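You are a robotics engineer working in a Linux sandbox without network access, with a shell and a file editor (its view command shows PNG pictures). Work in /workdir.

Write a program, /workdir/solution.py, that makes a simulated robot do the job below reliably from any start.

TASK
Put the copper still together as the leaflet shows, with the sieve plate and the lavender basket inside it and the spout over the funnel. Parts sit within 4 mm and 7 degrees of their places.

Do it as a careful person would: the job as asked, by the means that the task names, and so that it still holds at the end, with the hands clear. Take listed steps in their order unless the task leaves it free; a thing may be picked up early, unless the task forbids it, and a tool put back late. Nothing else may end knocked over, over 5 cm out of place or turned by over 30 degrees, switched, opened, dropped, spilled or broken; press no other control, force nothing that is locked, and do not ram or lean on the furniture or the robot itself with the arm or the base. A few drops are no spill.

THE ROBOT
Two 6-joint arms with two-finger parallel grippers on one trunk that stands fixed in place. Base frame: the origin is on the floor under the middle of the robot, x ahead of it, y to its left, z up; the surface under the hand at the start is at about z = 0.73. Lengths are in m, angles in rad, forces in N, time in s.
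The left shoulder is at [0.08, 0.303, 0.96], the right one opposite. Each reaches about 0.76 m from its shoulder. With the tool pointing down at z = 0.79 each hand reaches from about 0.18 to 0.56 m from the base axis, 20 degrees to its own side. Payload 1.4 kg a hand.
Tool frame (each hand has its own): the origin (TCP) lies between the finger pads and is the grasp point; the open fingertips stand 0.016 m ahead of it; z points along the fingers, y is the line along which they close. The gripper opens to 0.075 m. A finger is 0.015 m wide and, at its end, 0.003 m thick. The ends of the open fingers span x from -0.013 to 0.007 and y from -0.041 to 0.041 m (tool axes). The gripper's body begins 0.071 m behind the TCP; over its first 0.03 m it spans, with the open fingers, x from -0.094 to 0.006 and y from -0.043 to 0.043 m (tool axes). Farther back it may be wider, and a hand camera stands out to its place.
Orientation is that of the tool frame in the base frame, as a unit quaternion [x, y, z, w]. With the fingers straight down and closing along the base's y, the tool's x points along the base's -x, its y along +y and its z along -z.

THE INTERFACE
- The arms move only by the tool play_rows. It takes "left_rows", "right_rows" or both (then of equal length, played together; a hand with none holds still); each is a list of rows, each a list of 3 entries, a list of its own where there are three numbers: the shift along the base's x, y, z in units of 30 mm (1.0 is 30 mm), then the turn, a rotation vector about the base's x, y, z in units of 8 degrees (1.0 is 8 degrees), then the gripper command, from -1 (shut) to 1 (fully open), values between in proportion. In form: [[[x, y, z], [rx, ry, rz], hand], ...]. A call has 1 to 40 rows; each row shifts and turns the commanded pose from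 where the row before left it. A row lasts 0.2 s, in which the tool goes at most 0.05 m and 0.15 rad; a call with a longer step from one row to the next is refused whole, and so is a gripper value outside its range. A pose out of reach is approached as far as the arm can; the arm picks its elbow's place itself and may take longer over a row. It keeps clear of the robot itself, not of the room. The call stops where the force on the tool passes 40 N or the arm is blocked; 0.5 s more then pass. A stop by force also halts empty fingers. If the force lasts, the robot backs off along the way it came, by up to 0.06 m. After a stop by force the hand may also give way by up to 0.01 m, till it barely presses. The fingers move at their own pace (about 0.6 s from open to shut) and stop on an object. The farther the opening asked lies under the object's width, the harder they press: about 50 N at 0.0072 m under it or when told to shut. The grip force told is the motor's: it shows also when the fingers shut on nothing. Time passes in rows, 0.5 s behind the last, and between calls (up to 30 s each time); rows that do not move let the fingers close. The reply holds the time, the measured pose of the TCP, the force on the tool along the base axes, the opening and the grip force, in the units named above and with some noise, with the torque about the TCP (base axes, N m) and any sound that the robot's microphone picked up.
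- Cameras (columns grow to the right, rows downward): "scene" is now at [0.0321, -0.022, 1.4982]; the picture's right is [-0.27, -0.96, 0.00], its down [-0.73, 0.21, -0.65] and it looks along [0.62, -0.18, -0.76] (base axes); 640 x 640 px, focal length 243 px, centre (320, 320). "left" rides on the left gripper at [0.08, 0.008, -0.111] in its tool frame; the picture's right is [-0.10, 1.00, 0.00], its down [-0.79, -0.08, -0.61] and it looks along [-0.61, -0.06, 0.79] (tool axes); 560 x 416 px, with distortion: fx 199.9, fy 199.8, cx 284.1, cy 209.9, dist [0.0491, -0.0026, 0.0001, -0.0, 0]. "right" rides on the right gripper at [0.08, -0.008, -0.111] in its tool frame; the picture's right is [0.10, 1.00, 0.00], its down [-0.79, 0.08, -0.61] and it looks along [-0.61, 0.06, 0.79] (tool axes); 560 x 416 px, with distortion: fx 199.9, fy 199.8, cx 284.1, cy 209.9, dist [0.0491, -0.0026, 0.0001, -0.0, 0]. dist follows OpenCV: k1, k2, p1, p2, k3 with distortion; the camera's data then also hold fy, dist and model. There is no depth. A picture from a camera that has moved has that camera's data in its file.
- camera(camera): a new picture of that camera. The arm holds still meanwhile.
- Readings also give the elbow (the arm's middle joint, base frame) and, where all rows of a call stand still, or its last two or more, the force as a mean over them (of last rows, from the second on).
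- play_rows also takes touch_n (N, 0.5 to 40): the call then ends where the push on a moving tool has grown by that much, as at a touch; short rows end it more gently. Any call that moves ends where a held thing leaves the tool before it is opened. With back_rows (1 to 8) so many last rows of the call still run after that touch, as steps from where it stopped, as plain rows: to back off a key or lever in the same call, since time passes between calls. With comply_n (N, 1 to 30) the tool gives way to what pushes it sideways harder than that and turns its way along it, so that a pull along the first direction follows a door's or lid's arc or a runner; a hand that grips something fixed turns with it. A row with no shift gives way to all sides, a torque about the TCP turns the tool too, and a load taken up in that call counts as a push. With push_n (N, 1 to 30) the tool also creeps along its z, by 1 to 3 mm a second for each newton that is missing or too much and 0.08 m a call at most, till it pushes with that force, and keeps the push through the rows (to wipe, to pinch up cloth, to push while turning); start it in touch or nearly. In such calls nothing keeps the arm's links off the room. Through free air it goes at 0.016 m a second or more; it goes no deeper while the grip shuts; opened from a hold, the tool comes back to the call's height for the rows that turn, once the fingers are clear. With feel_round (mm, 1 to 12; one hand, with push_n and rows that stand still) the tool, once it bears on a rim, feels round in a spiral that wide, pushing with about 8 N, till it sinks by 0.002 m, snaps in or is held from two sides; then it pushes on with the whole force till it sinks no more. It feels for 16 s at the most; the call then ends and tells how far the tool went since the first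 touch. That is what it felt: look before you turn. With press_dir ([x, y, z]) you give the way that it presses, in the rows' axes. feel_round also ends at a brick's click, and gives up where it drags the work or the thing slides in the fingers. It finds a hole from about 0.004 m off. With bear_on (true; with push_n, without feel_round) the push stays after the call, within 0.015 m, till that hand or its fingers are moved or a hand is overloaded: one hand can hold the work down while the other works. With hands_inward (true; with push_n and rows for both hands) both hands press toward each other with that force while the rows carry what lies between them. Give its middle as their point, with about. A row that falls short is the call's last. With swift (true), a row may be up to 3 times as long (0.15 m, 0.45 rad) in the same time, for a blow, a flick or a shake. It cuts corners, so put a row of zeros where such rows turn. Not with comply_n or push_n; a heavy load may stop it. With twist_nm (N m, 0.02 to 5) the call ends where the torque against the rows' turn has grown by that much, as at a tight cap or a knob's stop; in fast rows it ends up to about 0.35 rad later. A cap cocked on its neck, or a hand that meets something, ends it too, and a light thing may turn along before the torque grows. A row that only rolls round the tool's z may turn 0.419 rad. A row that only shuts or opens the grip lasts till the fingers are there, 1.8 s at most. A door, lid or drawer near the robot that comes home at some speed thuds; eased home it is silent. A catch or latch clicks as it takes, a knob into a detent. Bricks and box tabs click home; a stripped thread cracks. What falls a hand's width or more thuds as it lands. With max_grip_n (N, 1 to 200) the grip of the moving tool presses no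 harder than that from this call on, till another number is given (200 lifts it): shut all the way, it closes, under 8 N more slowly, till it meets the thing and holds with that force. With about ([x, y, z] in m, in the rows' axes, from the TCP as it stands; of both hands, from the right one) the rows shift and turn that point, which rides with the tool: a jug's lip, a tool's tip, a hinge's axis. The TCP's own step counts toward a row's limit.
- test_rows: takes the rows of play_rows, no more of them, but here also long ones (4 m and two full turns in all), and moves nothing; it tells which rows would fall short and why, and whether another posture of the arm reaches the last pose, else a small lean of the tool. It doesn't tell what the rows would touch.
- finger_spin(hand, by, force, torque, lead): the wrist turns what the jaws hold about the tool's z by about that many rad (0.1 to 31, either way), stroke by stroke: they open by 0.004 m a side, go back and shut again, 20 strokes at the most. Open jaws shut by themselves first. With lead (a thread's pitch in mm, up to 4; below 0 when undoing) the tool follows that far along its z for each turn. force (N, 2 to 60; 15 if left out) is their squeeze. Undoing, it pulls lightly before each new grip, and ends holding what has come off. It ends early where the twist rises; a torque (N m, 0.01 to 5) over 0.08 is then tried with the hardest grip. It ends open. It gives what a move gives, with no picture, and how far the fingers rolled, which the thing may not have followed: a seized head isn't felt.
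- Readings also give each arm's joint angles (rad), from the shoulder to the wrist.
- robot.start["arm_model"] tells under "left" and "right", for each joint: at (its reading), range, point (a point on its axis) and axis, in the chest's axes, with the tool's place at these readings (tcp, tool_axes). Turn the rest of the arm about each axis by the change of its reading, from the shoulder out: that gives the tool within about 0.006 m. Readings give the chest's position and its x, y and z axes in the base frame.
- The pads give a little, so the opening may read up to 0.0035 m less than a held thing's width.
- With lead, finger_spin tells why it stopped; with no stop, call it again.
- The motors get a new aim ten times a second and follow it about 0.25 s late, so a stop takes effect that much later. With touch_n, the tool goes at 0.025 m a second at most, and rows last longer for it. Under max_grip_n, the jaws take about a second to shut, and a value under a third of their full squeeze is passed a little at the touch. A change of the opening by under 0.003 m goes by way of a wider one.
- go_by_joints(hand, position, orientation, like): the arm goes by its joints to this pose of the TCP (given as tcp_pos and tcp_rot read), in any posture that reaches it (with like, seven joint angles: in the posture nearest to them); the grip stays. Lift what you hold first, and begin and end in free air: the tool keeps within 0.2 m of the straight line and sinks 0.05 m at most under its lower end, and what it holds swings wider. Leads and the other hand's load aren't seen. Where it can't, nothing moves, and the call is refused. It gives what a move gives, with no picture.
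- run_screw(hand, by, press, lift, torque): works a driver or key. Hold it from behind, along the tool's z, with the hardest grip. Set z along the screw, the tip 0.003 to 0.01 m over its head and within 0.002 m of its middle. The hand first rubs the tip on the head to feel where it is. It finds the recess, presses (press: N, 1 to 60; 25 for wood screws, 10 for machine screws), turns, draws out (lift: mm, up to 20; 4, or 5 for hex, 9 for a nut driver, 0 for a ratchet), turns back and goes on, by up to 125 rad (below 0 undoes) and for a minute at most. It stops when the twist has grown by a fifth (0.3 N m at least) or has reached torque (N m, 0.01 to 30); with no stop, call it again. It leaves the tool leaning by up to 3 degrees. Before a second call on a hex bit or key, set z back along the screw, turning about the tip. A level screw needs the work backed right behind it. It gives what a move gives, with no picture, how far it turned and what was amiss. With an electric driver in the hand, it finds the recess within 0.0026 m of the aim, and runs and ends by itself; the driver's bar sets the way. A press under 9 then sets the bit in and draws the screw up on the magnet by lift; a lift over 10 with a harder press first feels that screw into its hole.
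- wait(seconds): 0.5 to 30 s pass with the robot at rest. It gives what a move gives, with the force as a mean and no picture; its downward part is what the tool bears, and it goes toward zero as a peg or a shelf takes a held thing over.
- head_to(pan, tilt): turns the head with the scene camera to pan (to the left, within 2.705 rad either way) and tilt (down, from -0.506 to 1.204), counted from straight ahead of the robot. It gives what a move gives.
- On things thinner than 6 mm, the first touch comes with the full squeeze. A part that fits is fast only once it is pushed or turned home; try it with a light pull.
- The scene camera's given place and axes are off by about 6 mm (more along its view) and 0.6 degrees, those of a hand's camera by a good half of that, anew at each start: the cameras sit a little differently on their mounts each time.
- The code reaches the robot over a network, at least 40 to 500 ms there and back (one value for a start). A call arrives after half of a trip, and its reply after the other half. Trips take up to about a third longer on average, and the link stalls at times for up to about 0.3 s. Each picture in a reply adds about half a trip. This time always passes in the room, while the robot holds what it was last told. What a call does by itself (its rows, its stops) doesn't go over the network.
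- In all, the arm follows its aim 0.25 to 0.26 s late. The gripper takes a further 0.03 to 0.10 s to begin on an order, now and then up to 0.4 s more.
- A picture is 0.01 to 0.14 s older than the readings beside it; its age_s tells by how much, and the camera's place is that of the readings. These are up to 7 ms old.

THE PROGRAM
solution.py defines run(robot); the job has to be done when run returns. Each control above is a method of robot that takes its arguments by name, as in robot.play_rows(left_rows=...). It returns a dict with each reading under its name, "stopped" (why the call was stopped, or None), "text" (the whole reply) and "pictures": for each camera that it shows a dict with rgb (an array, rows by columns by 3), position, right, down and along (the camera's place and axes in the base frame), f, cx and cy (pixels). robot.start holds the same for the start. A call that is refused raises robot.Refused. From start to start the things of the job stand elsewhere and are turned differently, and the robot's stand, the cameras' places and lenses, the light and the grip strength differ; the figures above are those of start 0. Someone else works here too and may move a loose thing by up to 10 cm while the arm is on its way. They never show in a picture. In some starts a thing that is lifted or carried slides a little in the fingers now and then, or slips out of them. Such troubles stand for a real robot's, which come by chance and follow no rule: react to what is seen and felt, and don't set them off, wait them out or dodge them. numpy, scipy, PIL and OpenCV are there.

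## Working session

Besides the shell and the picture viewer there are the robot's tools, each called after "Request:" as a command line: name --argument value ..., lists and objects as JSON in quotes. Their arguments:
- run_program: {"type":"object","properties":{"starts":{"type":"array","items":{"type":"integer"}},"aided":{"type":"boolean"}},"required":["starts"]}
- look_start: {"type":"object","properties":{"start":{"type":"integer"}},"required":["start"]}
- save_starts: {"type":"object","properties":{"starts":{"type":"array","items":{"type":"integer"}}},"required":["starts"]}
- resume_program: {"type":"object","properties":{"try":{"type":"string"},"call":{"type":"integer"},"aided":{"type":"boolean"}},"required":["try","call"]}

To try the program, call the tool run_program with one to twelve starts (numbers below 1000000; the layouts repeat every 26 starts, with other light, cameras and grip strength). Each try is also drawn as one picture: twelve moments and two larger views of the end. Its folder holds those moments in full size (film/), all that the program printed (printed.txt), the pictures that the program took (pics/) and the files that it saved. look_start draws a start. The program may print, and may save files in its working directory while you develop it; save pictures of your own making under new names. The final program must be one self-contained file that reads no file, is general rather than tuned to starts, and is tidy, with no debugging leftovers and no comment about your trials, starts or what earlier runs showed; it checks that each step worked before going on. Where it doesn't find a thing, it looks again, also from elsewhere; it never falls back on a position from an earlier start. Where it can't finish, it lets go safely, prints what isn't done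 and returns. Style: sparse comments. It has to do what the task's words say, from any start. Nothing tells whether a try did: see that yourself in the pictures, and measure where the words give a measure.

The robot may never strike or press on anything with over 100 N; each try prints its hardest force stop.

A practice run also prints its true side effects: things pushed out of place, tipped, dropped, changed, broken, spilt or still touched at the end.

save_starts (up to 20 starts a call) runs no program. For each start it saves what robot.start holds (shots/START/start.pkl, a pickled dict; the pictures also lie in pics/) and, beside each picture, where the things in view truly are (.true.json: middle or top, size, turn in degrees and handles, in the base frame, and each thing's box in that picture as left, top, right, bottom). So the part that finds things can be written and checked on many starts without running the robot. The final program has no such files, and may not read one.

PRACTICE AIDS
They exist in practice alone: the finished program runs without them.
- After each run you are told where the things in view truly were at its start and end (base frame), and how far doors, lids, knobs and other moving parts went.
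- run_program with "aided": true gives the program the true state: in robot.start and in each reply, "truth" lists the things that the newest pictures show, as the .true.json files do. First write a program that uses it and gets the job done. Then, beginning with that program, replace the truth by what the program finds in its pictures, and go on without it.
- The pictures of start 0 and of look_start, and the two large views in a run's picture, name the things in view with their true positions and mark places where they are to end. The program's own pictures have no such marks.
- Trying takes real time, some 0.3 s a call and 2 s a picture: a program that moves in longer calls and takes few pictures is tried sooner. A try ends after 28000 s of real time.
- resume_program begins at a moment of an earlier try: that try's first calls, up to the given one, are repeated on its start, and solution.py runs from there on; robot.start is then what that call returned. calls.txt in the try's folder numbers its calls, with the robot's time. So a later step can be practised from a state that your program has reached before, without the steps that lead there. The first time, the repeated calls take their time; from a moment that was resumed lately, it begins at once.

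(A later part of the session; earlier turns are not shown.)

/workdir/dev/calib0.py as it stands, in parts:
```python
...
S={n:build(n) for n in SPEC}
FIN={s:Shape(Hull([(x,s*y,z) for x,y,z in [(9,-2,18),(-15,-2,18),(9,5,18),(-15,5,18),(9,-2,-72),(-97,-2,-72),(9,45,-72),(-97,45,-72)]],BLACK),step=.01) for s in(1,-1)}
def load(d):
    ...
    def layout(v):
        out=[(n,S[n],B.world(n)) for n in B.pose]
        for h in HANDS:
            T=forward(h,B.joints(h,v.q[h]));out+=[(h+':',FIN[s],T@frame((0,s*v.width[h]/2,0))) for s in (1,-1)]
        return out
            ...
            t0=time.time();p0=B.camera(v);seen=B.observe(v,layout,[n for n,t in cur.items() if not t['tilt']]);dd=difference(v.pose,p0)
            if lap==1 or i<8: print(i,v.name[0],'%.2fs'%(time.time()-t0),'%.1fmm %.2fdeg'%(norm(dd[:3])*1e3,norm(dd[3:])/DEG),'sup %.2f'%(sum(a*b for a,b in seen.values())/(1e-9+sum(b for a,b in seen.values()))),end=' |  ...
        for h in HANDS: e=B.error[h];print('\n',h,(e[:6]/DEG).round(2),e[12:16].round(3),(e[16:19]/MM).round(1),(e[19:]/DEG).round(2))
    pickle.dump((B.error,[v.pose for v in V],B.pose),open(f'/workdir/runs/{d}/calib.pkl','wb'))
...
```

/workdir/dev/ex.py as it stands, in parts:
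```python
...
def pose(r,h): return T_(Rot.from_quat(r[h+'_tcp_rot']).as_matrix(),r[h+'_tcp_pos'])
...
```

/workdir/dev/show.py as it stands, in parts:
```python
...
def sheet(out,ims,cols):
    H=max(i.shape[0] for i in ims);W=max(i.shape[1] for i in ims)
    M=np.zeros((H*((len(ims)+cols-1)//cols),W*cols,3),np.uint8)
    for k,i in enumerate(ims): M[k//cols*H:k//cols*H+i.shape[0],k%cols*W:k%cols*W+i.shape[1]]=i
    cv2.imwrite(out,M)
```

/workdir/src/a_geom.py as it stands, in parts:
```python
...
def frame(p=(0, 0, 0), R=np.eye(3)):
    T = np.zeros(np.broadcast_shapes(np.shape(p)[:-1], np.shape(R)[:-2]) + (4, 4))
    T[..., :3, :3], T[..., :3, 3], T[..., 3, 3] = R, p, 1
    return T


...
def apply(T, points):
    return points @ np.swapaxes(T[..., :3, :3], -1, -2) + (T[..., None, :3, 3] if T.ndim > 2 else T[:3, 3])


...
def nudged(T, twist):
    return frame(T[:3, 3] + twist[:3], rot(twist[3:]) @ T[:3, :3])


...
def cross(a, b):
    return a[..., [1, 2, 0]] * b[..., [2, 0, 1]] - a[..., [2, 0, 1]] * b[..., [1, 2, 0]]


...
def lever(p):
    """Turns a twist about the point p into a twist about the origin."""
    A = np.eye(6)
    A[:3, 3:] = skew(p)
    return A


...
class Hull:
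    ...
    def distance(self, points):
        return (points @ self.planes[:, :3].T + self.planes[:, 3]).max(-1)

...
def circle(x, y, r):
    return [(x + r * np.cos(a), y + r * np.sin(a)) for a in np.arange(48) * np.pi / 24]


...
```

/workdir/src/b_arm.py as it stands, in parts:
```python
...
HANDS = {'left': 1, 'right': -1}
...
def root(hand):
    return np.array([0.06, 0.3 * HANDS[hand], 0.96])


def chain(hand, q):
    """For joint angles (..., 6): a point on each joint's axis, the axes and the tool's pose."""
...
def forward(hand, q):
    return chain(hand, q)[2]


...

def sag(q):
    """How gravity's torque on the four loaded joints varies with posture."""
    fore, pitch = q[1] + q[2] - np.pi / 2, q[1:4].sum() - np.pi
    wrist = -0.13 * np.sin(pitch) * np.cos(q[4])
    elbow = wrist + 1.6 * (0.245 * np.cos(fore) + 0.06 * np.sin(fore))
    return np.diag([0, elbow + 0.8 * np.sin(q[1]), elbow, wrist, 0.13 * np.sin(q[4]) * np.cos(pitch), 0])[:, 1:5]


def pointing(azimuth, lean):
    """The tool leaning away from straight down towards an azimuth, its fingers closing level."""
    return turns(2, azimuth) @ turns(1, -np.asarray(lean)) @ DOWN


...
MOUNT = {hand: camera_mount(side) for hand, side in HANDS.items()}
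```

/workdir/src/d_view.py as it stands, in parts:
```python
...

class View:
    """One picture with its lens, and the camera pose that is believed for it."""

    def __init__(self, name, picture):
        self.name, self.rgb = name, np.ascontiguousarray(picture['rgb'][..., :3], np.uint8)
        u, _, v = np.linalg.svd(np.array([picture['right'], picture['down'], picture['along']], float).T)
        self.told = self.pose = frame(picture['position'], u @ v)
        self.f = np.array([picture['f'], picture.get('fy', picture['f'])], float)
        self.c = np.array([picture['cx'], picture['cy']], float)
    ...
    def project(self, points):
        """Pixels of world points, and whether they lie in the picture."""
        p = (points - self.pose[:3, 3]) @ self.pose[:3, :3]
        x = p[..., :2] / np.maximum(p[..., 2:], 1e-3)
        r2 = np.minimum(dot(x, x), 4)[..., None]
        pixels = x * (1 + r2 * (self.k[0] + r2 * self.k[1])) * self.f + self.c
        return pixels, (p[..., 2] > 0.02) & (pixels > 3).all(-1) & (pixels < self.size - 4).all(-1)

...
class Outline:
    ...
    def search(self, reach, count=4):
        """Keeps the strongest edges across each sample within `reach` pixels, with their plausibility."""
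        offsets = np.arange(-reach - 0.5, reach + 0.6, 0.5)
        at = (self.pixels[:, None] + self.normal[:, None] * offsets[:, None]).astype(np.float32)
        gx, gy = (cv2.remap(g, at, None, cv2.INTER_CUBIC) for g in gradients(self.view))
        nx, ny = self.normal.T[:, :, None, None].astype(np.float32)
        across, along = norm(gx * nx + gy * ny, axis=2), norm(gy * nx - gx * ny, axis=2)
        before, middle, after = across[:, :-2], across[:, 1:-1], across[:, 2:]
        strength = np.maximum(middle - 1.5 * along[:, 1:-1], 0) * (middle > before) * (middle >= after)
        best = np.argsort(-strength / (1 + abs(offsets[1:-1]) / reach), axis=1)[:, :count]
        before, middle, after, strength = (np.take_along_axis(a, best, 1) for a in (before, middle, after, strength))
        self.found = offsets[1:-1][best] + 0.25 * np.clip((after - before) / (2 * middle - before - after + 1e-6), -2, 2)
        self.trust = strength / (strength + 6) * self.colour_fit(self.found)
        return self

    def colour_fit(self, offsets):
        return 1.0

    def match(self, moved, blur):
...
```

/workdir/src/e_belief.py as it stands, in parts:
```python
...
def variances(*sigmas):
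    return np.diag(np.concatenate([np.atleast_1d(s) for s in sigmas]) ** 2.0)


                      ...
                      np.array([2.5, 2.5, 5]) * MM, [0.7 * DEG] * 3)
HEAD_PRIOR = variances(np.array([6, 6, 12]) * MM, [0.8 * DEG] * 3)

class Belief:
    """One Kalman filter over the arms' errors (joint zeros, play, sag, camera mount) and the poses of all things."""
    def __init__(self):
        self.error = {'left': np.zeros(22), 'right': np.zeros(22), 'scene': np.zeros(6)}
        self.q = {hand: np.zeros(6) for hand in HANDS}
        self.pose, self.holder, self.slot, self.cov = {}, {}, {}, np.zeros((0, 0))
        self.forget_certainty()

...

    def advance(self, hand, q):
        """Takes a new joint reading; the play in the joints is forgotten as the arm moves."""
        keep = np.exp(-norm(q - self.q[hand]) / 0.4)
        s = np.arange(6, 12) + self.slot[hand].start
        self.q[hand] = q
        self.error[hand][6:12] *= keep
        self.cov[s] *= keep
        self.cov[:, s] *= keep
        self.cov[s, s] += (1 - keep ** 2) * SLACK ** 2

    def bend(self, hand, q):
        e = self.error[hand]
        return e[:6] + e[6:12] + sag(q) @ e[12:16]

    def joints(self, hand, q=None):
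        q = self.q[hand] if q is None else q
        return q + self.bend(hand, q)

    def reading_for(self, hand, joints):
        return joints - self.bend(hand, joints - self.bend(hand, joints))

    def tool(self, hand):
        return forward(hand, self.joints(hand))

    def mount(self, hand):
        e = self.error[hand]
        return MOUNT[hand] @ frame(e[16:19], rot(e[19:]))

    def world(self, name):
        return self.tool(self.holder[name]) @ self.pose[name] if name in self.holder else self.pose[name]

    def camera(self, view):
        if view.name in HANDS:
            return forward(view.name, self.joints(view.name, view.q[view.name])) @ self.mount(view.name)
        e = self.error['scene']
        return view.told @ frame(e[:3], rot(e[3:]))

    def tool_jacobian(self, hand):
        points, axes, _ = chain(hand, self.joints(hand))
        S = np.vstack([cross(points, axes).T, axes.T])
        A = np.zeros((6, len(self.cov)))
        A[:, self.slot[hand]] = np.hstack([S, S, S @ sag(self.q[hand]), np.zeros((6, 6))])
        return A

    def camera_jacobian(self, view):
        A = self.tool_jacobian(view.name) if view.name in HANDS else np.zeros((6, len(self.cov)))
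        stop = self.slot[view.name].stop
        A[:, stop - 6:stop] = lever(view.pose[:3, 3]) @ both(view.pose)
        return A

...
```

View /workdir/pics/a.png

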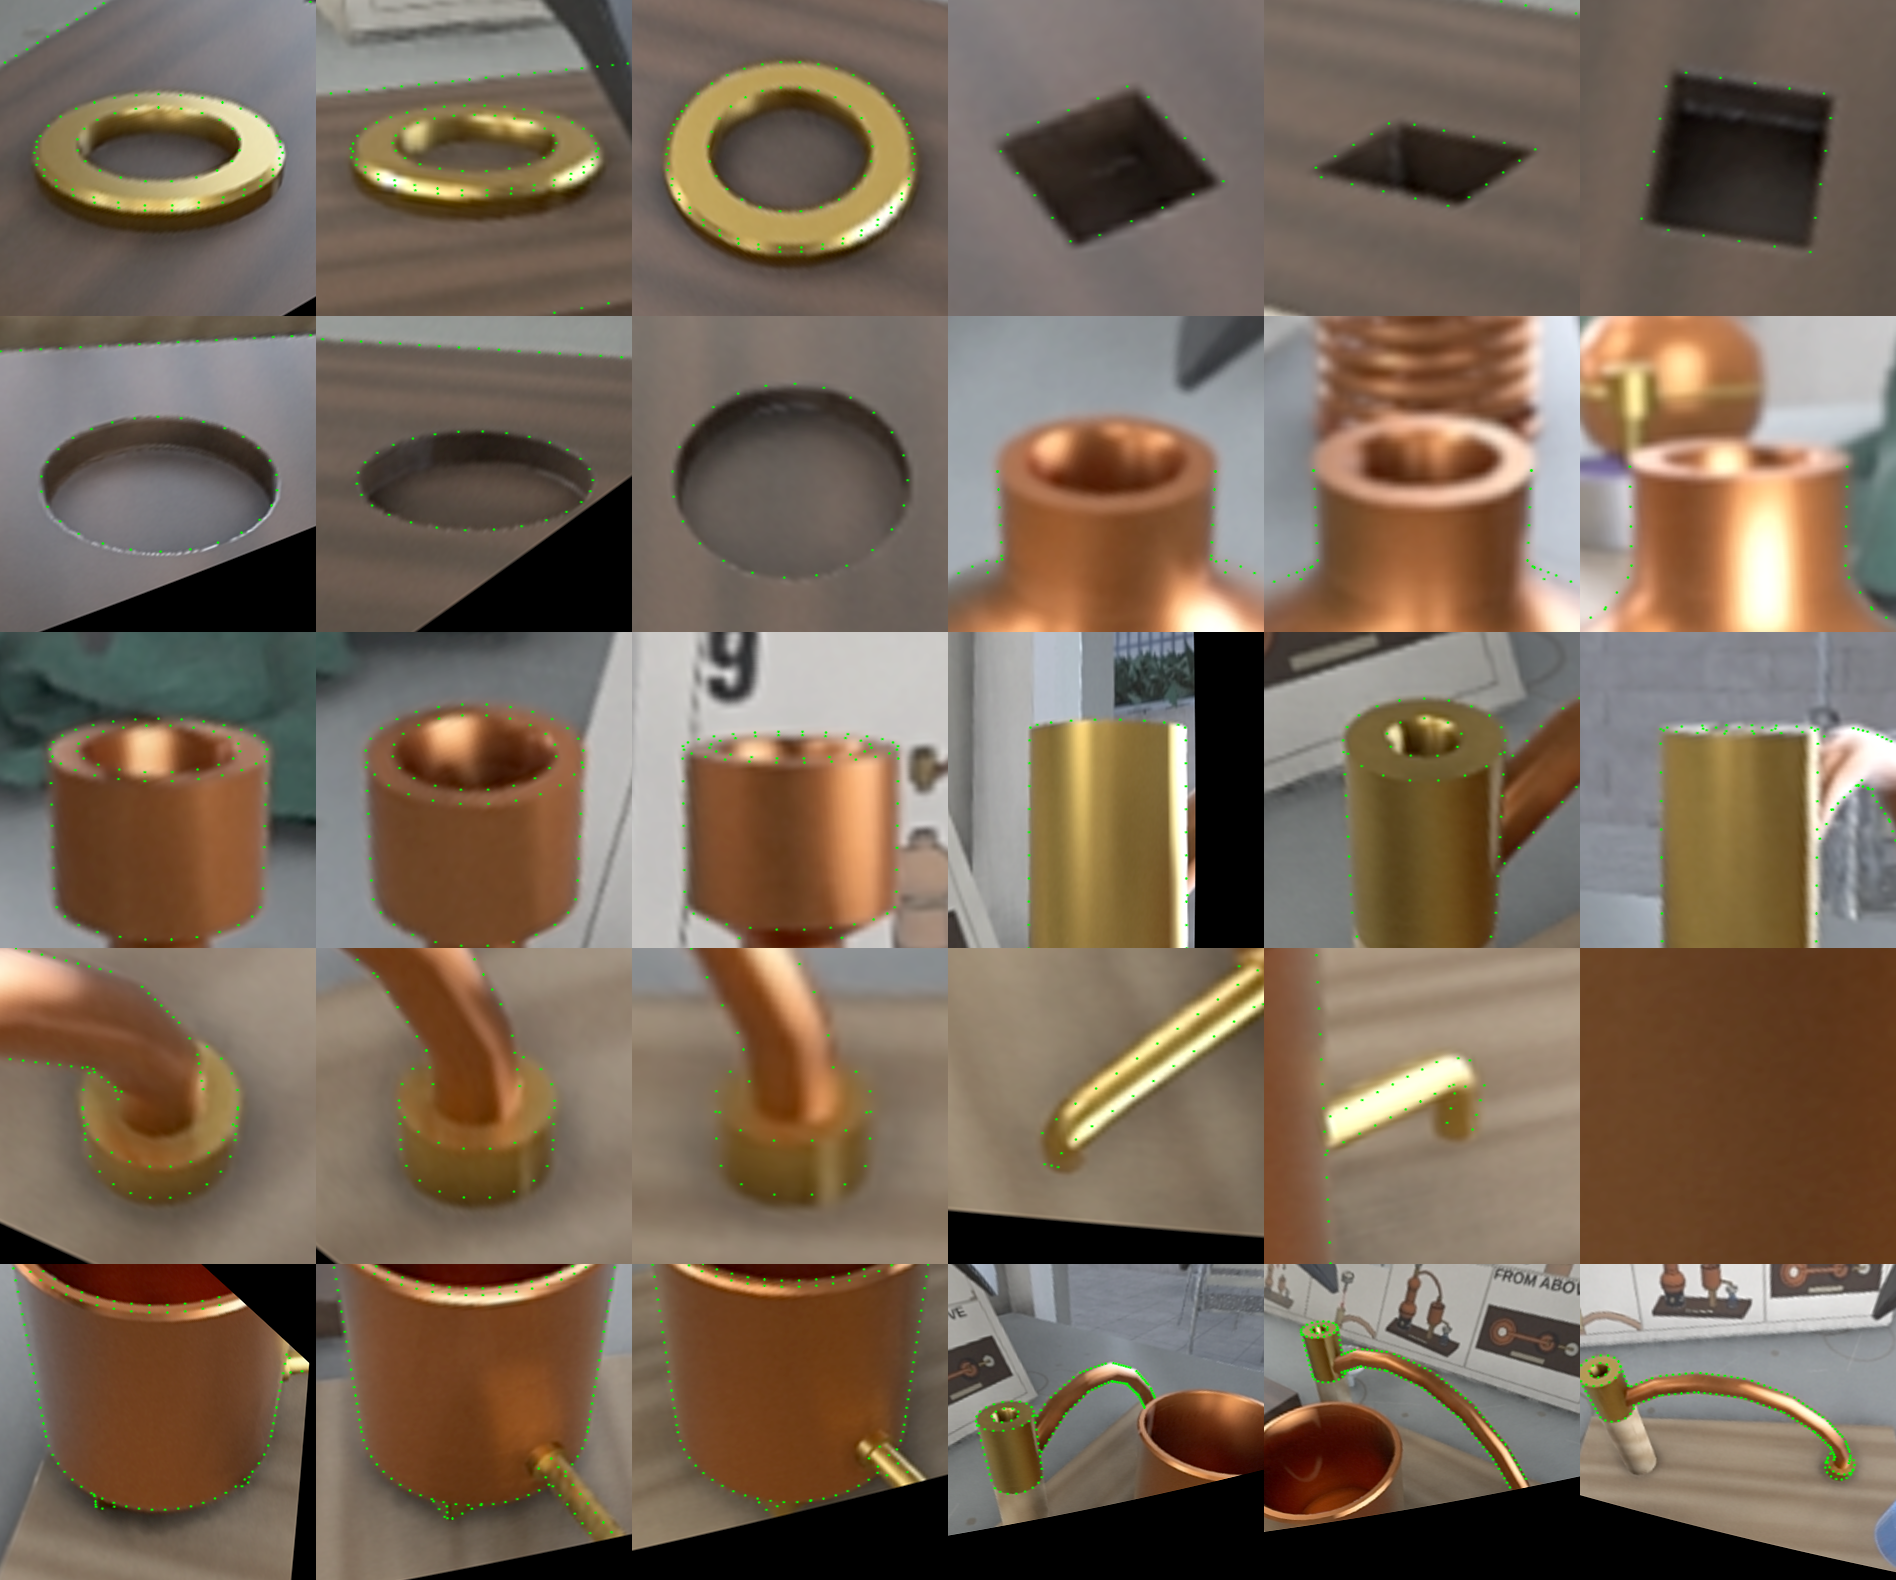

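View /workdir/pics/b.png

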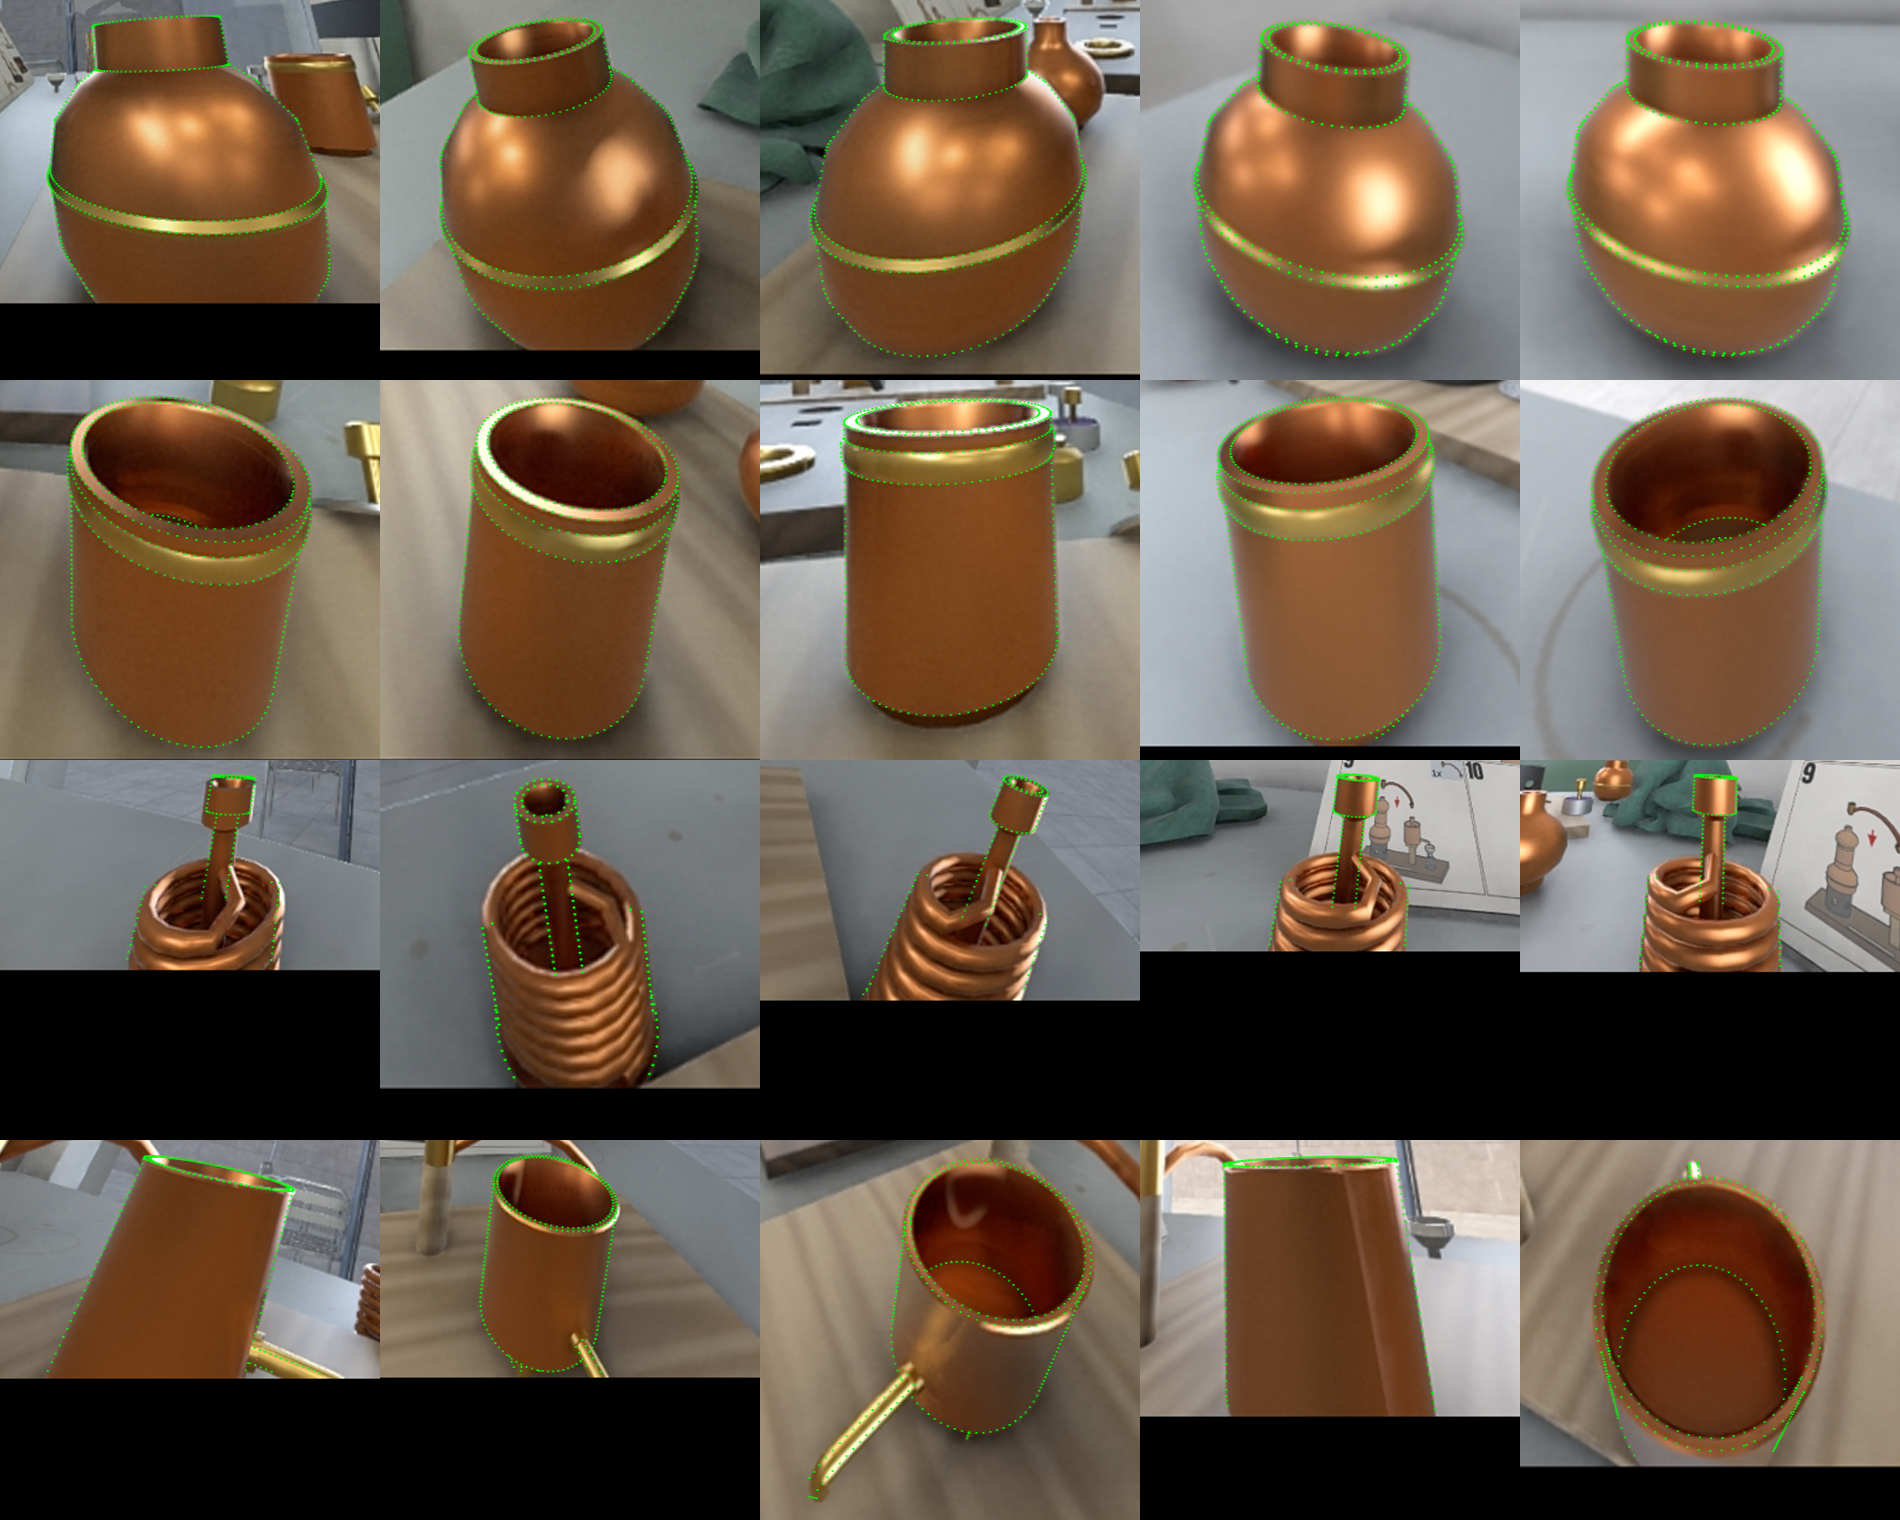

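```bash
cd /workdir/src; python3 - <<'E'
s=open('b_arm.py').read()
a=s.index('def sag(q):');b=s.index('def pointing')
s=s[:a]+'''def sag(hand, q):
    """Gravity's torque on joints 2 to 6, one column each."""
    points, axes, T = chain(hand, q)
    torque = dot(cross(points[4] + T[:3, :3] @ (0.01, 0, 0.06) - points, -Z), axes)
    for j, mass in enumerate((0.6, 0.5, 0.3)):
        torque[:j + 2] += mass * dot(cross(points[j + 1:j + 3].mean(0) - points, -Z), axes)[:j + 2]
    return np.diag(torque)[:, 1:]


'''+s[b:]
open('b_arm.py','w').write(s)
s=open('e_belief.py').read()
a=s.index('SLACK =');b=s.index('HEAD_PRIOR')
s=s[:a]+'''ZEROS, PLAY, GIVE, STAND, LENS = slice(0, 6), slice(6, 12), slice(12, 17), slice(17, 23), slice(23, 29)
BACKLASH, SLACK = 2.1e-3, np.array([1.8, 0.8, 1.2, 1.5, 1.2, 1.2]) * 1e-3
COMPLIANCE = np.array([0.011, 0.009, 0.052, 0.12, 0.08])
ARM_PRIOR = variances(np.array([1, 1.3, 1.5, 2.5, 2.5, 2.5]) * DEG, SLACK, [0.004, 0.005, 0.015, 0.04, 0.05],
                      [5 * MM] * 3, np.array([0.7, 1, 0.01]) * DEG, np.array([2.5, 2.5, 4]) * MM, [0.5 * DEG] * 3)
'''+s[b:]
s=s.replace("np.zeros(22)","np.zeros(29)")
s=s.replace("        self.pose, self.holder, self.slot, self.cov","        self.lag = {hand: 0.0 for hand in HANDS}\n        self.pose, self.holder, self.slot, self.cov")
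a=s.index('    def advance(');b=s.index('    def world(')
s=s[:a]+'''    def advance(self, hand, q):
        """Takes a new joint reading. The first joint lags by its backlash; other play is forgotten with distance."""
        keep = np.exp(-norm(q - self.q[hand]) / 0.3)
        s = np.arange(PLAY.start, PLAY.stop) + self.slot[hand].start
        self.lag[hand] = np.clip(self.lag[hand] + self.q[hand][0] - q[0], -BACKLASH, BACKLASH)
        self.q[hand] = q
        self.error[hand][PLAY] *= keep
        self.cov[s] *= keep
        self.cov[:, s] *= keep
        self.cov[s, s] += (1 - keep ** 2) * SLACK ** 2

    def bend(self, hand, q):
        e = self.error[hand]
        return e[ZEROS] + e[PLAY] + sag(hand, q) @ (COMPLIANCE + e[GIVE]) + self.lag[hand] * np.eye(6)[0]

    def joints(self, hand):
        return self.q[hand] + self.bend(hand, self.q[hand])

    def reading_for(self, hand, joints):
        return joints - self.bend(hand, joints - self.bend(hand, joints))

    def stand(self, hand):
        """Where the arm is really mounted, as a motion of its nominal place."""
        return nudged(frame(root(hand)), self.error[hand][STAND]) @ frame(-root(hand))

    def tool(self, hand):
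        return self.stand(hand) @ forward(hand, self.joints(hand))

    def lens(self, name):
        e = self.error[name][-6:]
        return frame(e[:3], rot(e[3:]))

'''+s[b:]
a=s.index('    def camera(self');b=s.index('    def camera_jacobian')
s=s[:a]+'''    def camera(self, view):
        return (self.tool(view.name) @ MOUNT[view.name] if view.name in HANDS else view.told) @ self.lens(view.name)

    def tool_jacobian(self, hand):
        points, axes, _ = chain(hand, self.joints(hand))
        stand = self.stand(hand)
        points, axes = apply(stand, points), axes @ stand[:3, :3].T
        S = np.vstack([cross(points, axes).T, axes.T])
        A = np.zeros((6, len(self.cov)))
        A[:, self.slot[hand]] = np.hstack([S, S, S @ sag(hand, self.q[hand]), lever(points[0]), np.zeros((6, 6))])
        return A

'''+s[b:]
open('e_belief.py','w').write(s)
s=open('d_view.py').read()
s=s.replace('''        self.trust = strength / (strength + 6) * self.colour_fit(self.found)
        return self

    def colour_fit(self, offsets):
        return 1.0
''','''        at = self.pixels[:, None] + self.normal[:, None] * self.found[..., None]
        near, far = (cv2.remap(self.view.rgb, (at + s * self.normal[:, None]).astype(np.float32), None,
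                               cv2.INTER_LINEAR).astype(int) for s in (-1.5, 1.5))
        self.found += GLARE * (far - near).sum(2) / ((far + near).sum(2) + 3)
        self.trust = strength / (strength + 6) * self.colour_fit(near, far)
        return self

    def colour_fit(self, near, far):
        return 1.0
''').replace('class View:','''GLARE = 0.4  # pixels by which the bright side of an edge spreads over the dark one


class View:''')
open('d_view.py','w').write(s)
E
cd ../dev; python3 - <<'E'
s=open('shapes0.py').read()
a=s.index('def arc');b=s.index('NAMES=')
s=s[:a]+'''SPEC={
'burner':[('L',[(0,0,BRASS),(14,0),(15,1),(15,17.5),(12,20.7),(7,22),(7,26),(2.8,26,WHITE),(2.8,31),(0,31)],{})],
'stove':[('L',[(26.5,0,BLACK),(29,0),(29,48),(26.5,48),(26.5,0.01)],{})],
'boiler':[('L',[(0,0,COPPER),(23.7,0),(24.6,1.9),(29.5,5.6),(34.3,13.1),(36.3,24.1),(36.6,26.7,BRASS),(37.3,28),(36.6,29.3,COPPER),(34.8,41.4),(27.4,50.8),(21,56),(21,70),(18.6,70),(18.6,56),(0,56)],{'vague':[13,14]})],
'sieve':[('L',[(0,0,STEEL),(17,0),(17,2),(2.4,2,BRASS),(2.4,16.4),(6,16.4),(6,25.5),(5,26.5),(0,26.5)],{})],
'column':[('L',[(13,0,COPPER),(16.8,0),(16.8,8),(21,8),(21,43.5,BRASS),(21.6,45),(21.6,47.3),(21,48.7,COPPER),(21,52),(18.6,52),(18.6,19),(13,19),(13,0.01)],{'vague':[10,11]})],
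'basket':[('L',[(0,0,STEEL),(16,0),(17.2,1.1),(17.2,16),(15.8,16),(15.8,15,PURPLE),(2.4,15.2,BRASS),(2.4,28),(6,28),(6,37),(5,38),(0,38)],{})],
'helmet':[('L',[(0,0,COPPER),(16.8,0),(16.8,8),(21,8),(25.1,12),(27.8,19.7),(26.6,28.1),(20.3,36.1),(11.8,41.6),(9,45.7),(9,56),(6.6,56),(5.2,53),(5.2,46),(0,46)],{})],
'pillar':[('B',[(-9,9),(-9,9),(0,78)],PINE)],
'flask':[('L',[(0,0,BLUE),(15.8,0),(17,1.3),(17,27.7),(8.5,38),(8.5,48),(0,48)],{})],
'funnel':[('L',[(2.5,0,WHITE),(4.3,0),(4.3,9.4),(17,21.6),(17,30),(15.2,30),(15.2,23),(2.5,10.9),(2.5,.01)],{})],
'thermometer':[('L',[(0,0,STEEL),(2.9,0),(2.9,21),(13,21),(13,31),(12.2,31,WHITE),(0,31)],{})],
'bucket':[('L',[(0,10,COPPER),(28.3,10),(28.3,68.7),(27.5,70),(26.2,70),(25.8,68),(25.8,12.5),(0,12.5)],{'vague':[6]}),('B',[(-19,19),(-19,19),(0,10)],BRASS),('T',[(28,0,20),(59.5,0,19),(62,0,16.5),(62,0,9)],3,BRASS)],
'coil':[('L',[(0,0,COPPER),(23.6,0),(24.9,1.2),(24.9,3),(24,4),(24,42),(18,42),(18,3),(4.3,3),(4.3,65),(9,65),(9,78),(6.6,78),(5.2,75),(5.2,68),(0,68)],{'vague':[4,5,6,7,8]})],
'swan':[('L',[(0,56,COPPER),(4,56),(4,65,BRASS),(9,65),(9,91),(4.2,91),(3.3,89),(3.3,80),(0,80)],{'at':(-60,0,0)}),('L',[(0,0,COPPER),(4,0),(4,9.3,BRASS),(8,9.3),(8,16),(0,16)],{'at':(60,0,0)}),('T',[(-52.2,0,72.4),(-35.9,0,81.8),(-18.5,0,84.9),(3.3,0,81.6),(22.7,0,71.8),(41.1,0,55),(53.5,0,38.5),(59.3,0,25.7),(60,0,15)],4.4,COPPER)],
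'base':[('B',[(-145,145),(-60,60),(0,16)],WALNUT),('L',[(16.3,16,BRASS),(25.3,16),(25.3,20),(23.7,22),(16.3,22),(16.3,16.01)],{'at':(-85,0,0)}),('C',(97,0,18),16,WALNUT,WALNUT),('R',(35,0,9.6,9.6),16,WALNUT,WALNUT),('R',(0,-47,45,6.5),16,WHITE,WALNUT)],
'boiler board':[('B',[(-100,100),(-145,145),(0,12)],PINE)],
'cooler board':[('B',[(-100,100),(-145,145),(0,16)],PINE),('L',[(0,16,PINE),(9,16),(9,72),(0,72)],{'at':(-60,112,0)})],
}
'''+s[b:]
open('shapes0.py','w').write(s)
s=open('calib0.py').read()
s=s.replace("T=forward(h,B.joints(h,v.q[h]))","T=B.tool(h)").replace("e[12:16].round(3),(e[16:19]/MM).round(1),(e[19:]/DEG).round(2))","e[GIVE].round(3),(e[STAND]*1e3).round(1),(e[LENS]*1e3).round(1))")
s=s.replace("            if lap==1 or i<8: print(i,v.name[0],'%.2fs'%(time.time()-t0),'%.1fmm %.2fdeg'%(norm(dd[:3])*1e3,norm(dd[3:])/DEG),'sup %.2f'%(sum(a*b for a,b in seen.values())/(1e-9+sum(b for a,b in seen.values()))),end=' | ')","            print('%s%.1f/%.2f'%(v.name[0],norm(dd[:3])*1e3,norm(dd[3:])/DEG),end=' ')")
s=s.replace("[(9,-2,18),(-15,-2,18),(9,5,18),(-15,5,18),(9,-2,-72),(-97,-2,-72),(9,45,-72),(-97,45,-72)]","[(9,-2,18),(-15,-2,18),(9,5,18),(-15,5,18),(9,-2,-72),(-97,-2,-72),(9,30,-72),(-97,30,-72)]")
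open('calib0.py','w').write(s)
E
export OMP_NUM_THREADS=1 OPENBLAS_NUM_THREADS=1; python3 calib0.py 007_start0 | tail -4; python3 calib0.py 007_start16 | tail -4
cat > gr.py <<'E'
import sys,pickle
from shapes0 import *
from show import *
from calib0 import load
V=load('009_start0');B=Belief();B.error=pickle.load(open('/workdir/runs/007_start0/calib.pkl','rb'))[0];ims=[]
for v in V:
    if v.tag!='grip': continue
    for h in HANDS: B.advance(h,v.q[h])
    v.pose=B.camera(v);T=B.tool('right');eye=apply(inv(T),v.pose[:3,3]);print(eye.round(3),v.width['right'])
    k=np.argmax(abs(eye[:2]));N=600;s=(np.arange(N)-N/2)/N*.24
    # slice through the tool's axis facing the camera
    u=np.eye(3)[1-k];G=(np.array([-.005,0,-.07]) if k==1 else np.array([0,0,-.07]))+s[None,:,None]*u+s[:,None,None]*Z
    im=cv2.remap(v.rgb[...,::-1],v.project(apply(T,G))[0].astype(np.float32),None,cv2.INTER_CUBIC);im=(255*(im/255)**.55).astype(np.uint8)
    for a in range(-120,121,20):
        x=int((a*MM-G[0,0]@u)/.24*N);y=int((a*MM-.06-G[0,0,2])/.24*N)
        for b in range(0,N,10): cv2.circle(im,(x,b),0,(0,255,0));cv2.circle(im,(b,y),0,(0,255,0))
        cv2.putText(im,str(a),(x-8,10),0,.35,(0,0,255));cv2.putText(im,str(a-60),(0,y+3),0,.35,(0,0,255))
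    cv2.putText(im,str((eye*1e3).round())+'xy'[1-k],(30,N-8),0,.5,(0,0,255));ims.append(im)
sheet('/workdir/pics/a.png',ims,3)
E
python3 gr.py
```

```text
s3.3/0.19 l1.4/0.34 r1.4/0.09 r2.1/0.21 r0.7/0.29 r1.4/0.17 r0.5/0.26 r1.9/0.40 r0.8/0.05 r0.8/0.10 r0.5/0.05 r0.4/0.09 r0.4/0.06 r0.4/0.05 r0.7/0.08 r0.9/0.11 r1.1/0.14 r0.6/0.14 r0.2/0.01 r0.7/0.02 r0.1/0.05 r1.1/0.12 r0.3/0.09 r0.3/0.05 r1.8/0.21 r0.8/0.13 r1.5/0.14 r1.5/0.19 r0.8/0.12 r0.4/0.09 r0.5/0.12 r1.5/0.22 r0.8/0.12 r0.4/0.08 r0.8/0.22 r0.4/0.04 r0.8/0.17 r0.4/0.17 r0.2/0.07 r0.3/0.12 r0.7/0.11 r1.3/0.23 r0.7/0.20 r0.2/0.06 r0.4/0.05 r0.4/0.07 r0.6/0.16 r0.9/0.19 r0.2/0.08 r0.3/0.07 r0.9/0.15 r0.6/0.13 r1.0/0.19 r0.7/0.06 r0.3/0.10 r0.9/0.15 r0.5/0.08 r0.6/0.06 r0.7/0.08 r1.2/0.17 r0.3/0.04 r0.3/0.08 r0.9/0.11 l2.3/0.25 l0.5/0.26 l2.1/0.35 l0.9/0.17 l0.7/0.15 l0.1/0.06 l0.4/0.06 l0.7/0.05 l0.6/0.03 l0.2/0.06 l0.7/0.08 l0.2/0.03 l0.7/0.07 l0.4/0.06 l1.2/0.25 
 left [-0.63  0.24  0.15  0.86  2.86  0.76] [0.003 0.001 0.019 0.058 0.003] [  4.5  -3.8  -2.4  -2.1 -20.6  -0. ] [ 0.9  0.1 -3.9 -0.4  3.4  0.6]

 right [ 0.31 -0.1   0.26 -2.   -1.09  2.34] [ 0.004 -0.014 -0.009  0.014  0.006] [ -6.5   3.6   0.1   2.8 -13.6   0. ] [ 2.4  2.   0.9 -4.3 -1.9 -8.8]
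s1.2/0.05 l1.7/0.13 r1.7/0.23 r1.3/0.17 r0.9/0.57 r1.0/0.19 r1.0/0.32 r0.3/0.08 r1.1/0.19 r0.0/0.07 r0.4/0.05 r0.3/0.10 r0.6/0.07 r0.6/0.07 r0.2/0.11 r0.9/0.12 r0.8/0.15 r0.2/0.03 r0.5/0.10 r0.9/0.12 r1.4/0.16 r1.4/0.21 r0.2/0.08 r0.5/0.11 r0.5/0.15 r0.6/0.13 r0.7/0.10 r1.1/0.10 r0.5/0.09 r0.8/0.07 r0.3/0.07 r0.3/0.10 r0.3/0.16 r1.2/0.18 r0.4/0.08 r0.9/0.07 r0.7/0.11 r0.8/0.10 r0.5/0.11 r1.1/0.06 r0.5/0.07 r0.2/0.06 r0.7/0.23 l1.2/0.20 l0.5/0.17 l1.7/0.20 l0.6/0.09 l0.4/0.06 l0.7/0.04 l0.1/0.04 l0.8/0.10 l0.7/0.09 l0.3/0.09 l0.6/0.14 l0.6/0.08 l0.3/0.11 l0.2/0.04 l0.4/0.16 l0.6/0.11 l0.6/0.17 l0.4/0.05 l0.5/0.12 l0.5/0.08 l0.3/0.05 l0.6/0.10 l0.1/0.08 l0.1/0.06 l0.2/0.05 l0.4/0.12 l0.3/0.04 l0.6/0.10 l0.7/0.10 l0.6/0.08 l1.3/0.31 l1.3/0.24 l0.6/0.12 l1.4/0.21 l0.3/0.06 
 left [ 0.12  0.41 -0.31  2.35 -0.93 -5.18] [ 0.003 -0.01   0.008  0.001  0.018] [  6.8  -1.2  -4.5   3.  -19.6  -0. ] [-0.3 -2.3 -1.8 -4.1 -5.7  2.5]

 right [-0.31 -0.26  0.31 -1.14  1.01 -0.92] [ 0.002 -0.009 -0.006  0.029  0.016] [ -1.8  -1.7  -0.9  -1.6 -10.7  -0. ] [ 0.2 -0.2 -0.9  0.4 -1.9 -0.8]
[-0.149  0.085 -0.025] 0.075
[-0.046  0.165 -0.027] 0.075
[ 0.082  0.153 -0.024] 0.075
[ 0.082  0.155 -0.026] 0.0
[ 0.13   0.11  -0.024] 0.0379
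[-0.17  -0.046 -0.025] 0.075
[-0.087 -0.141 -0.022] 0.075
[-0.085 -0.146 -0.022] 0.0
[-0.157  0.081 -0.025] 0.0
```

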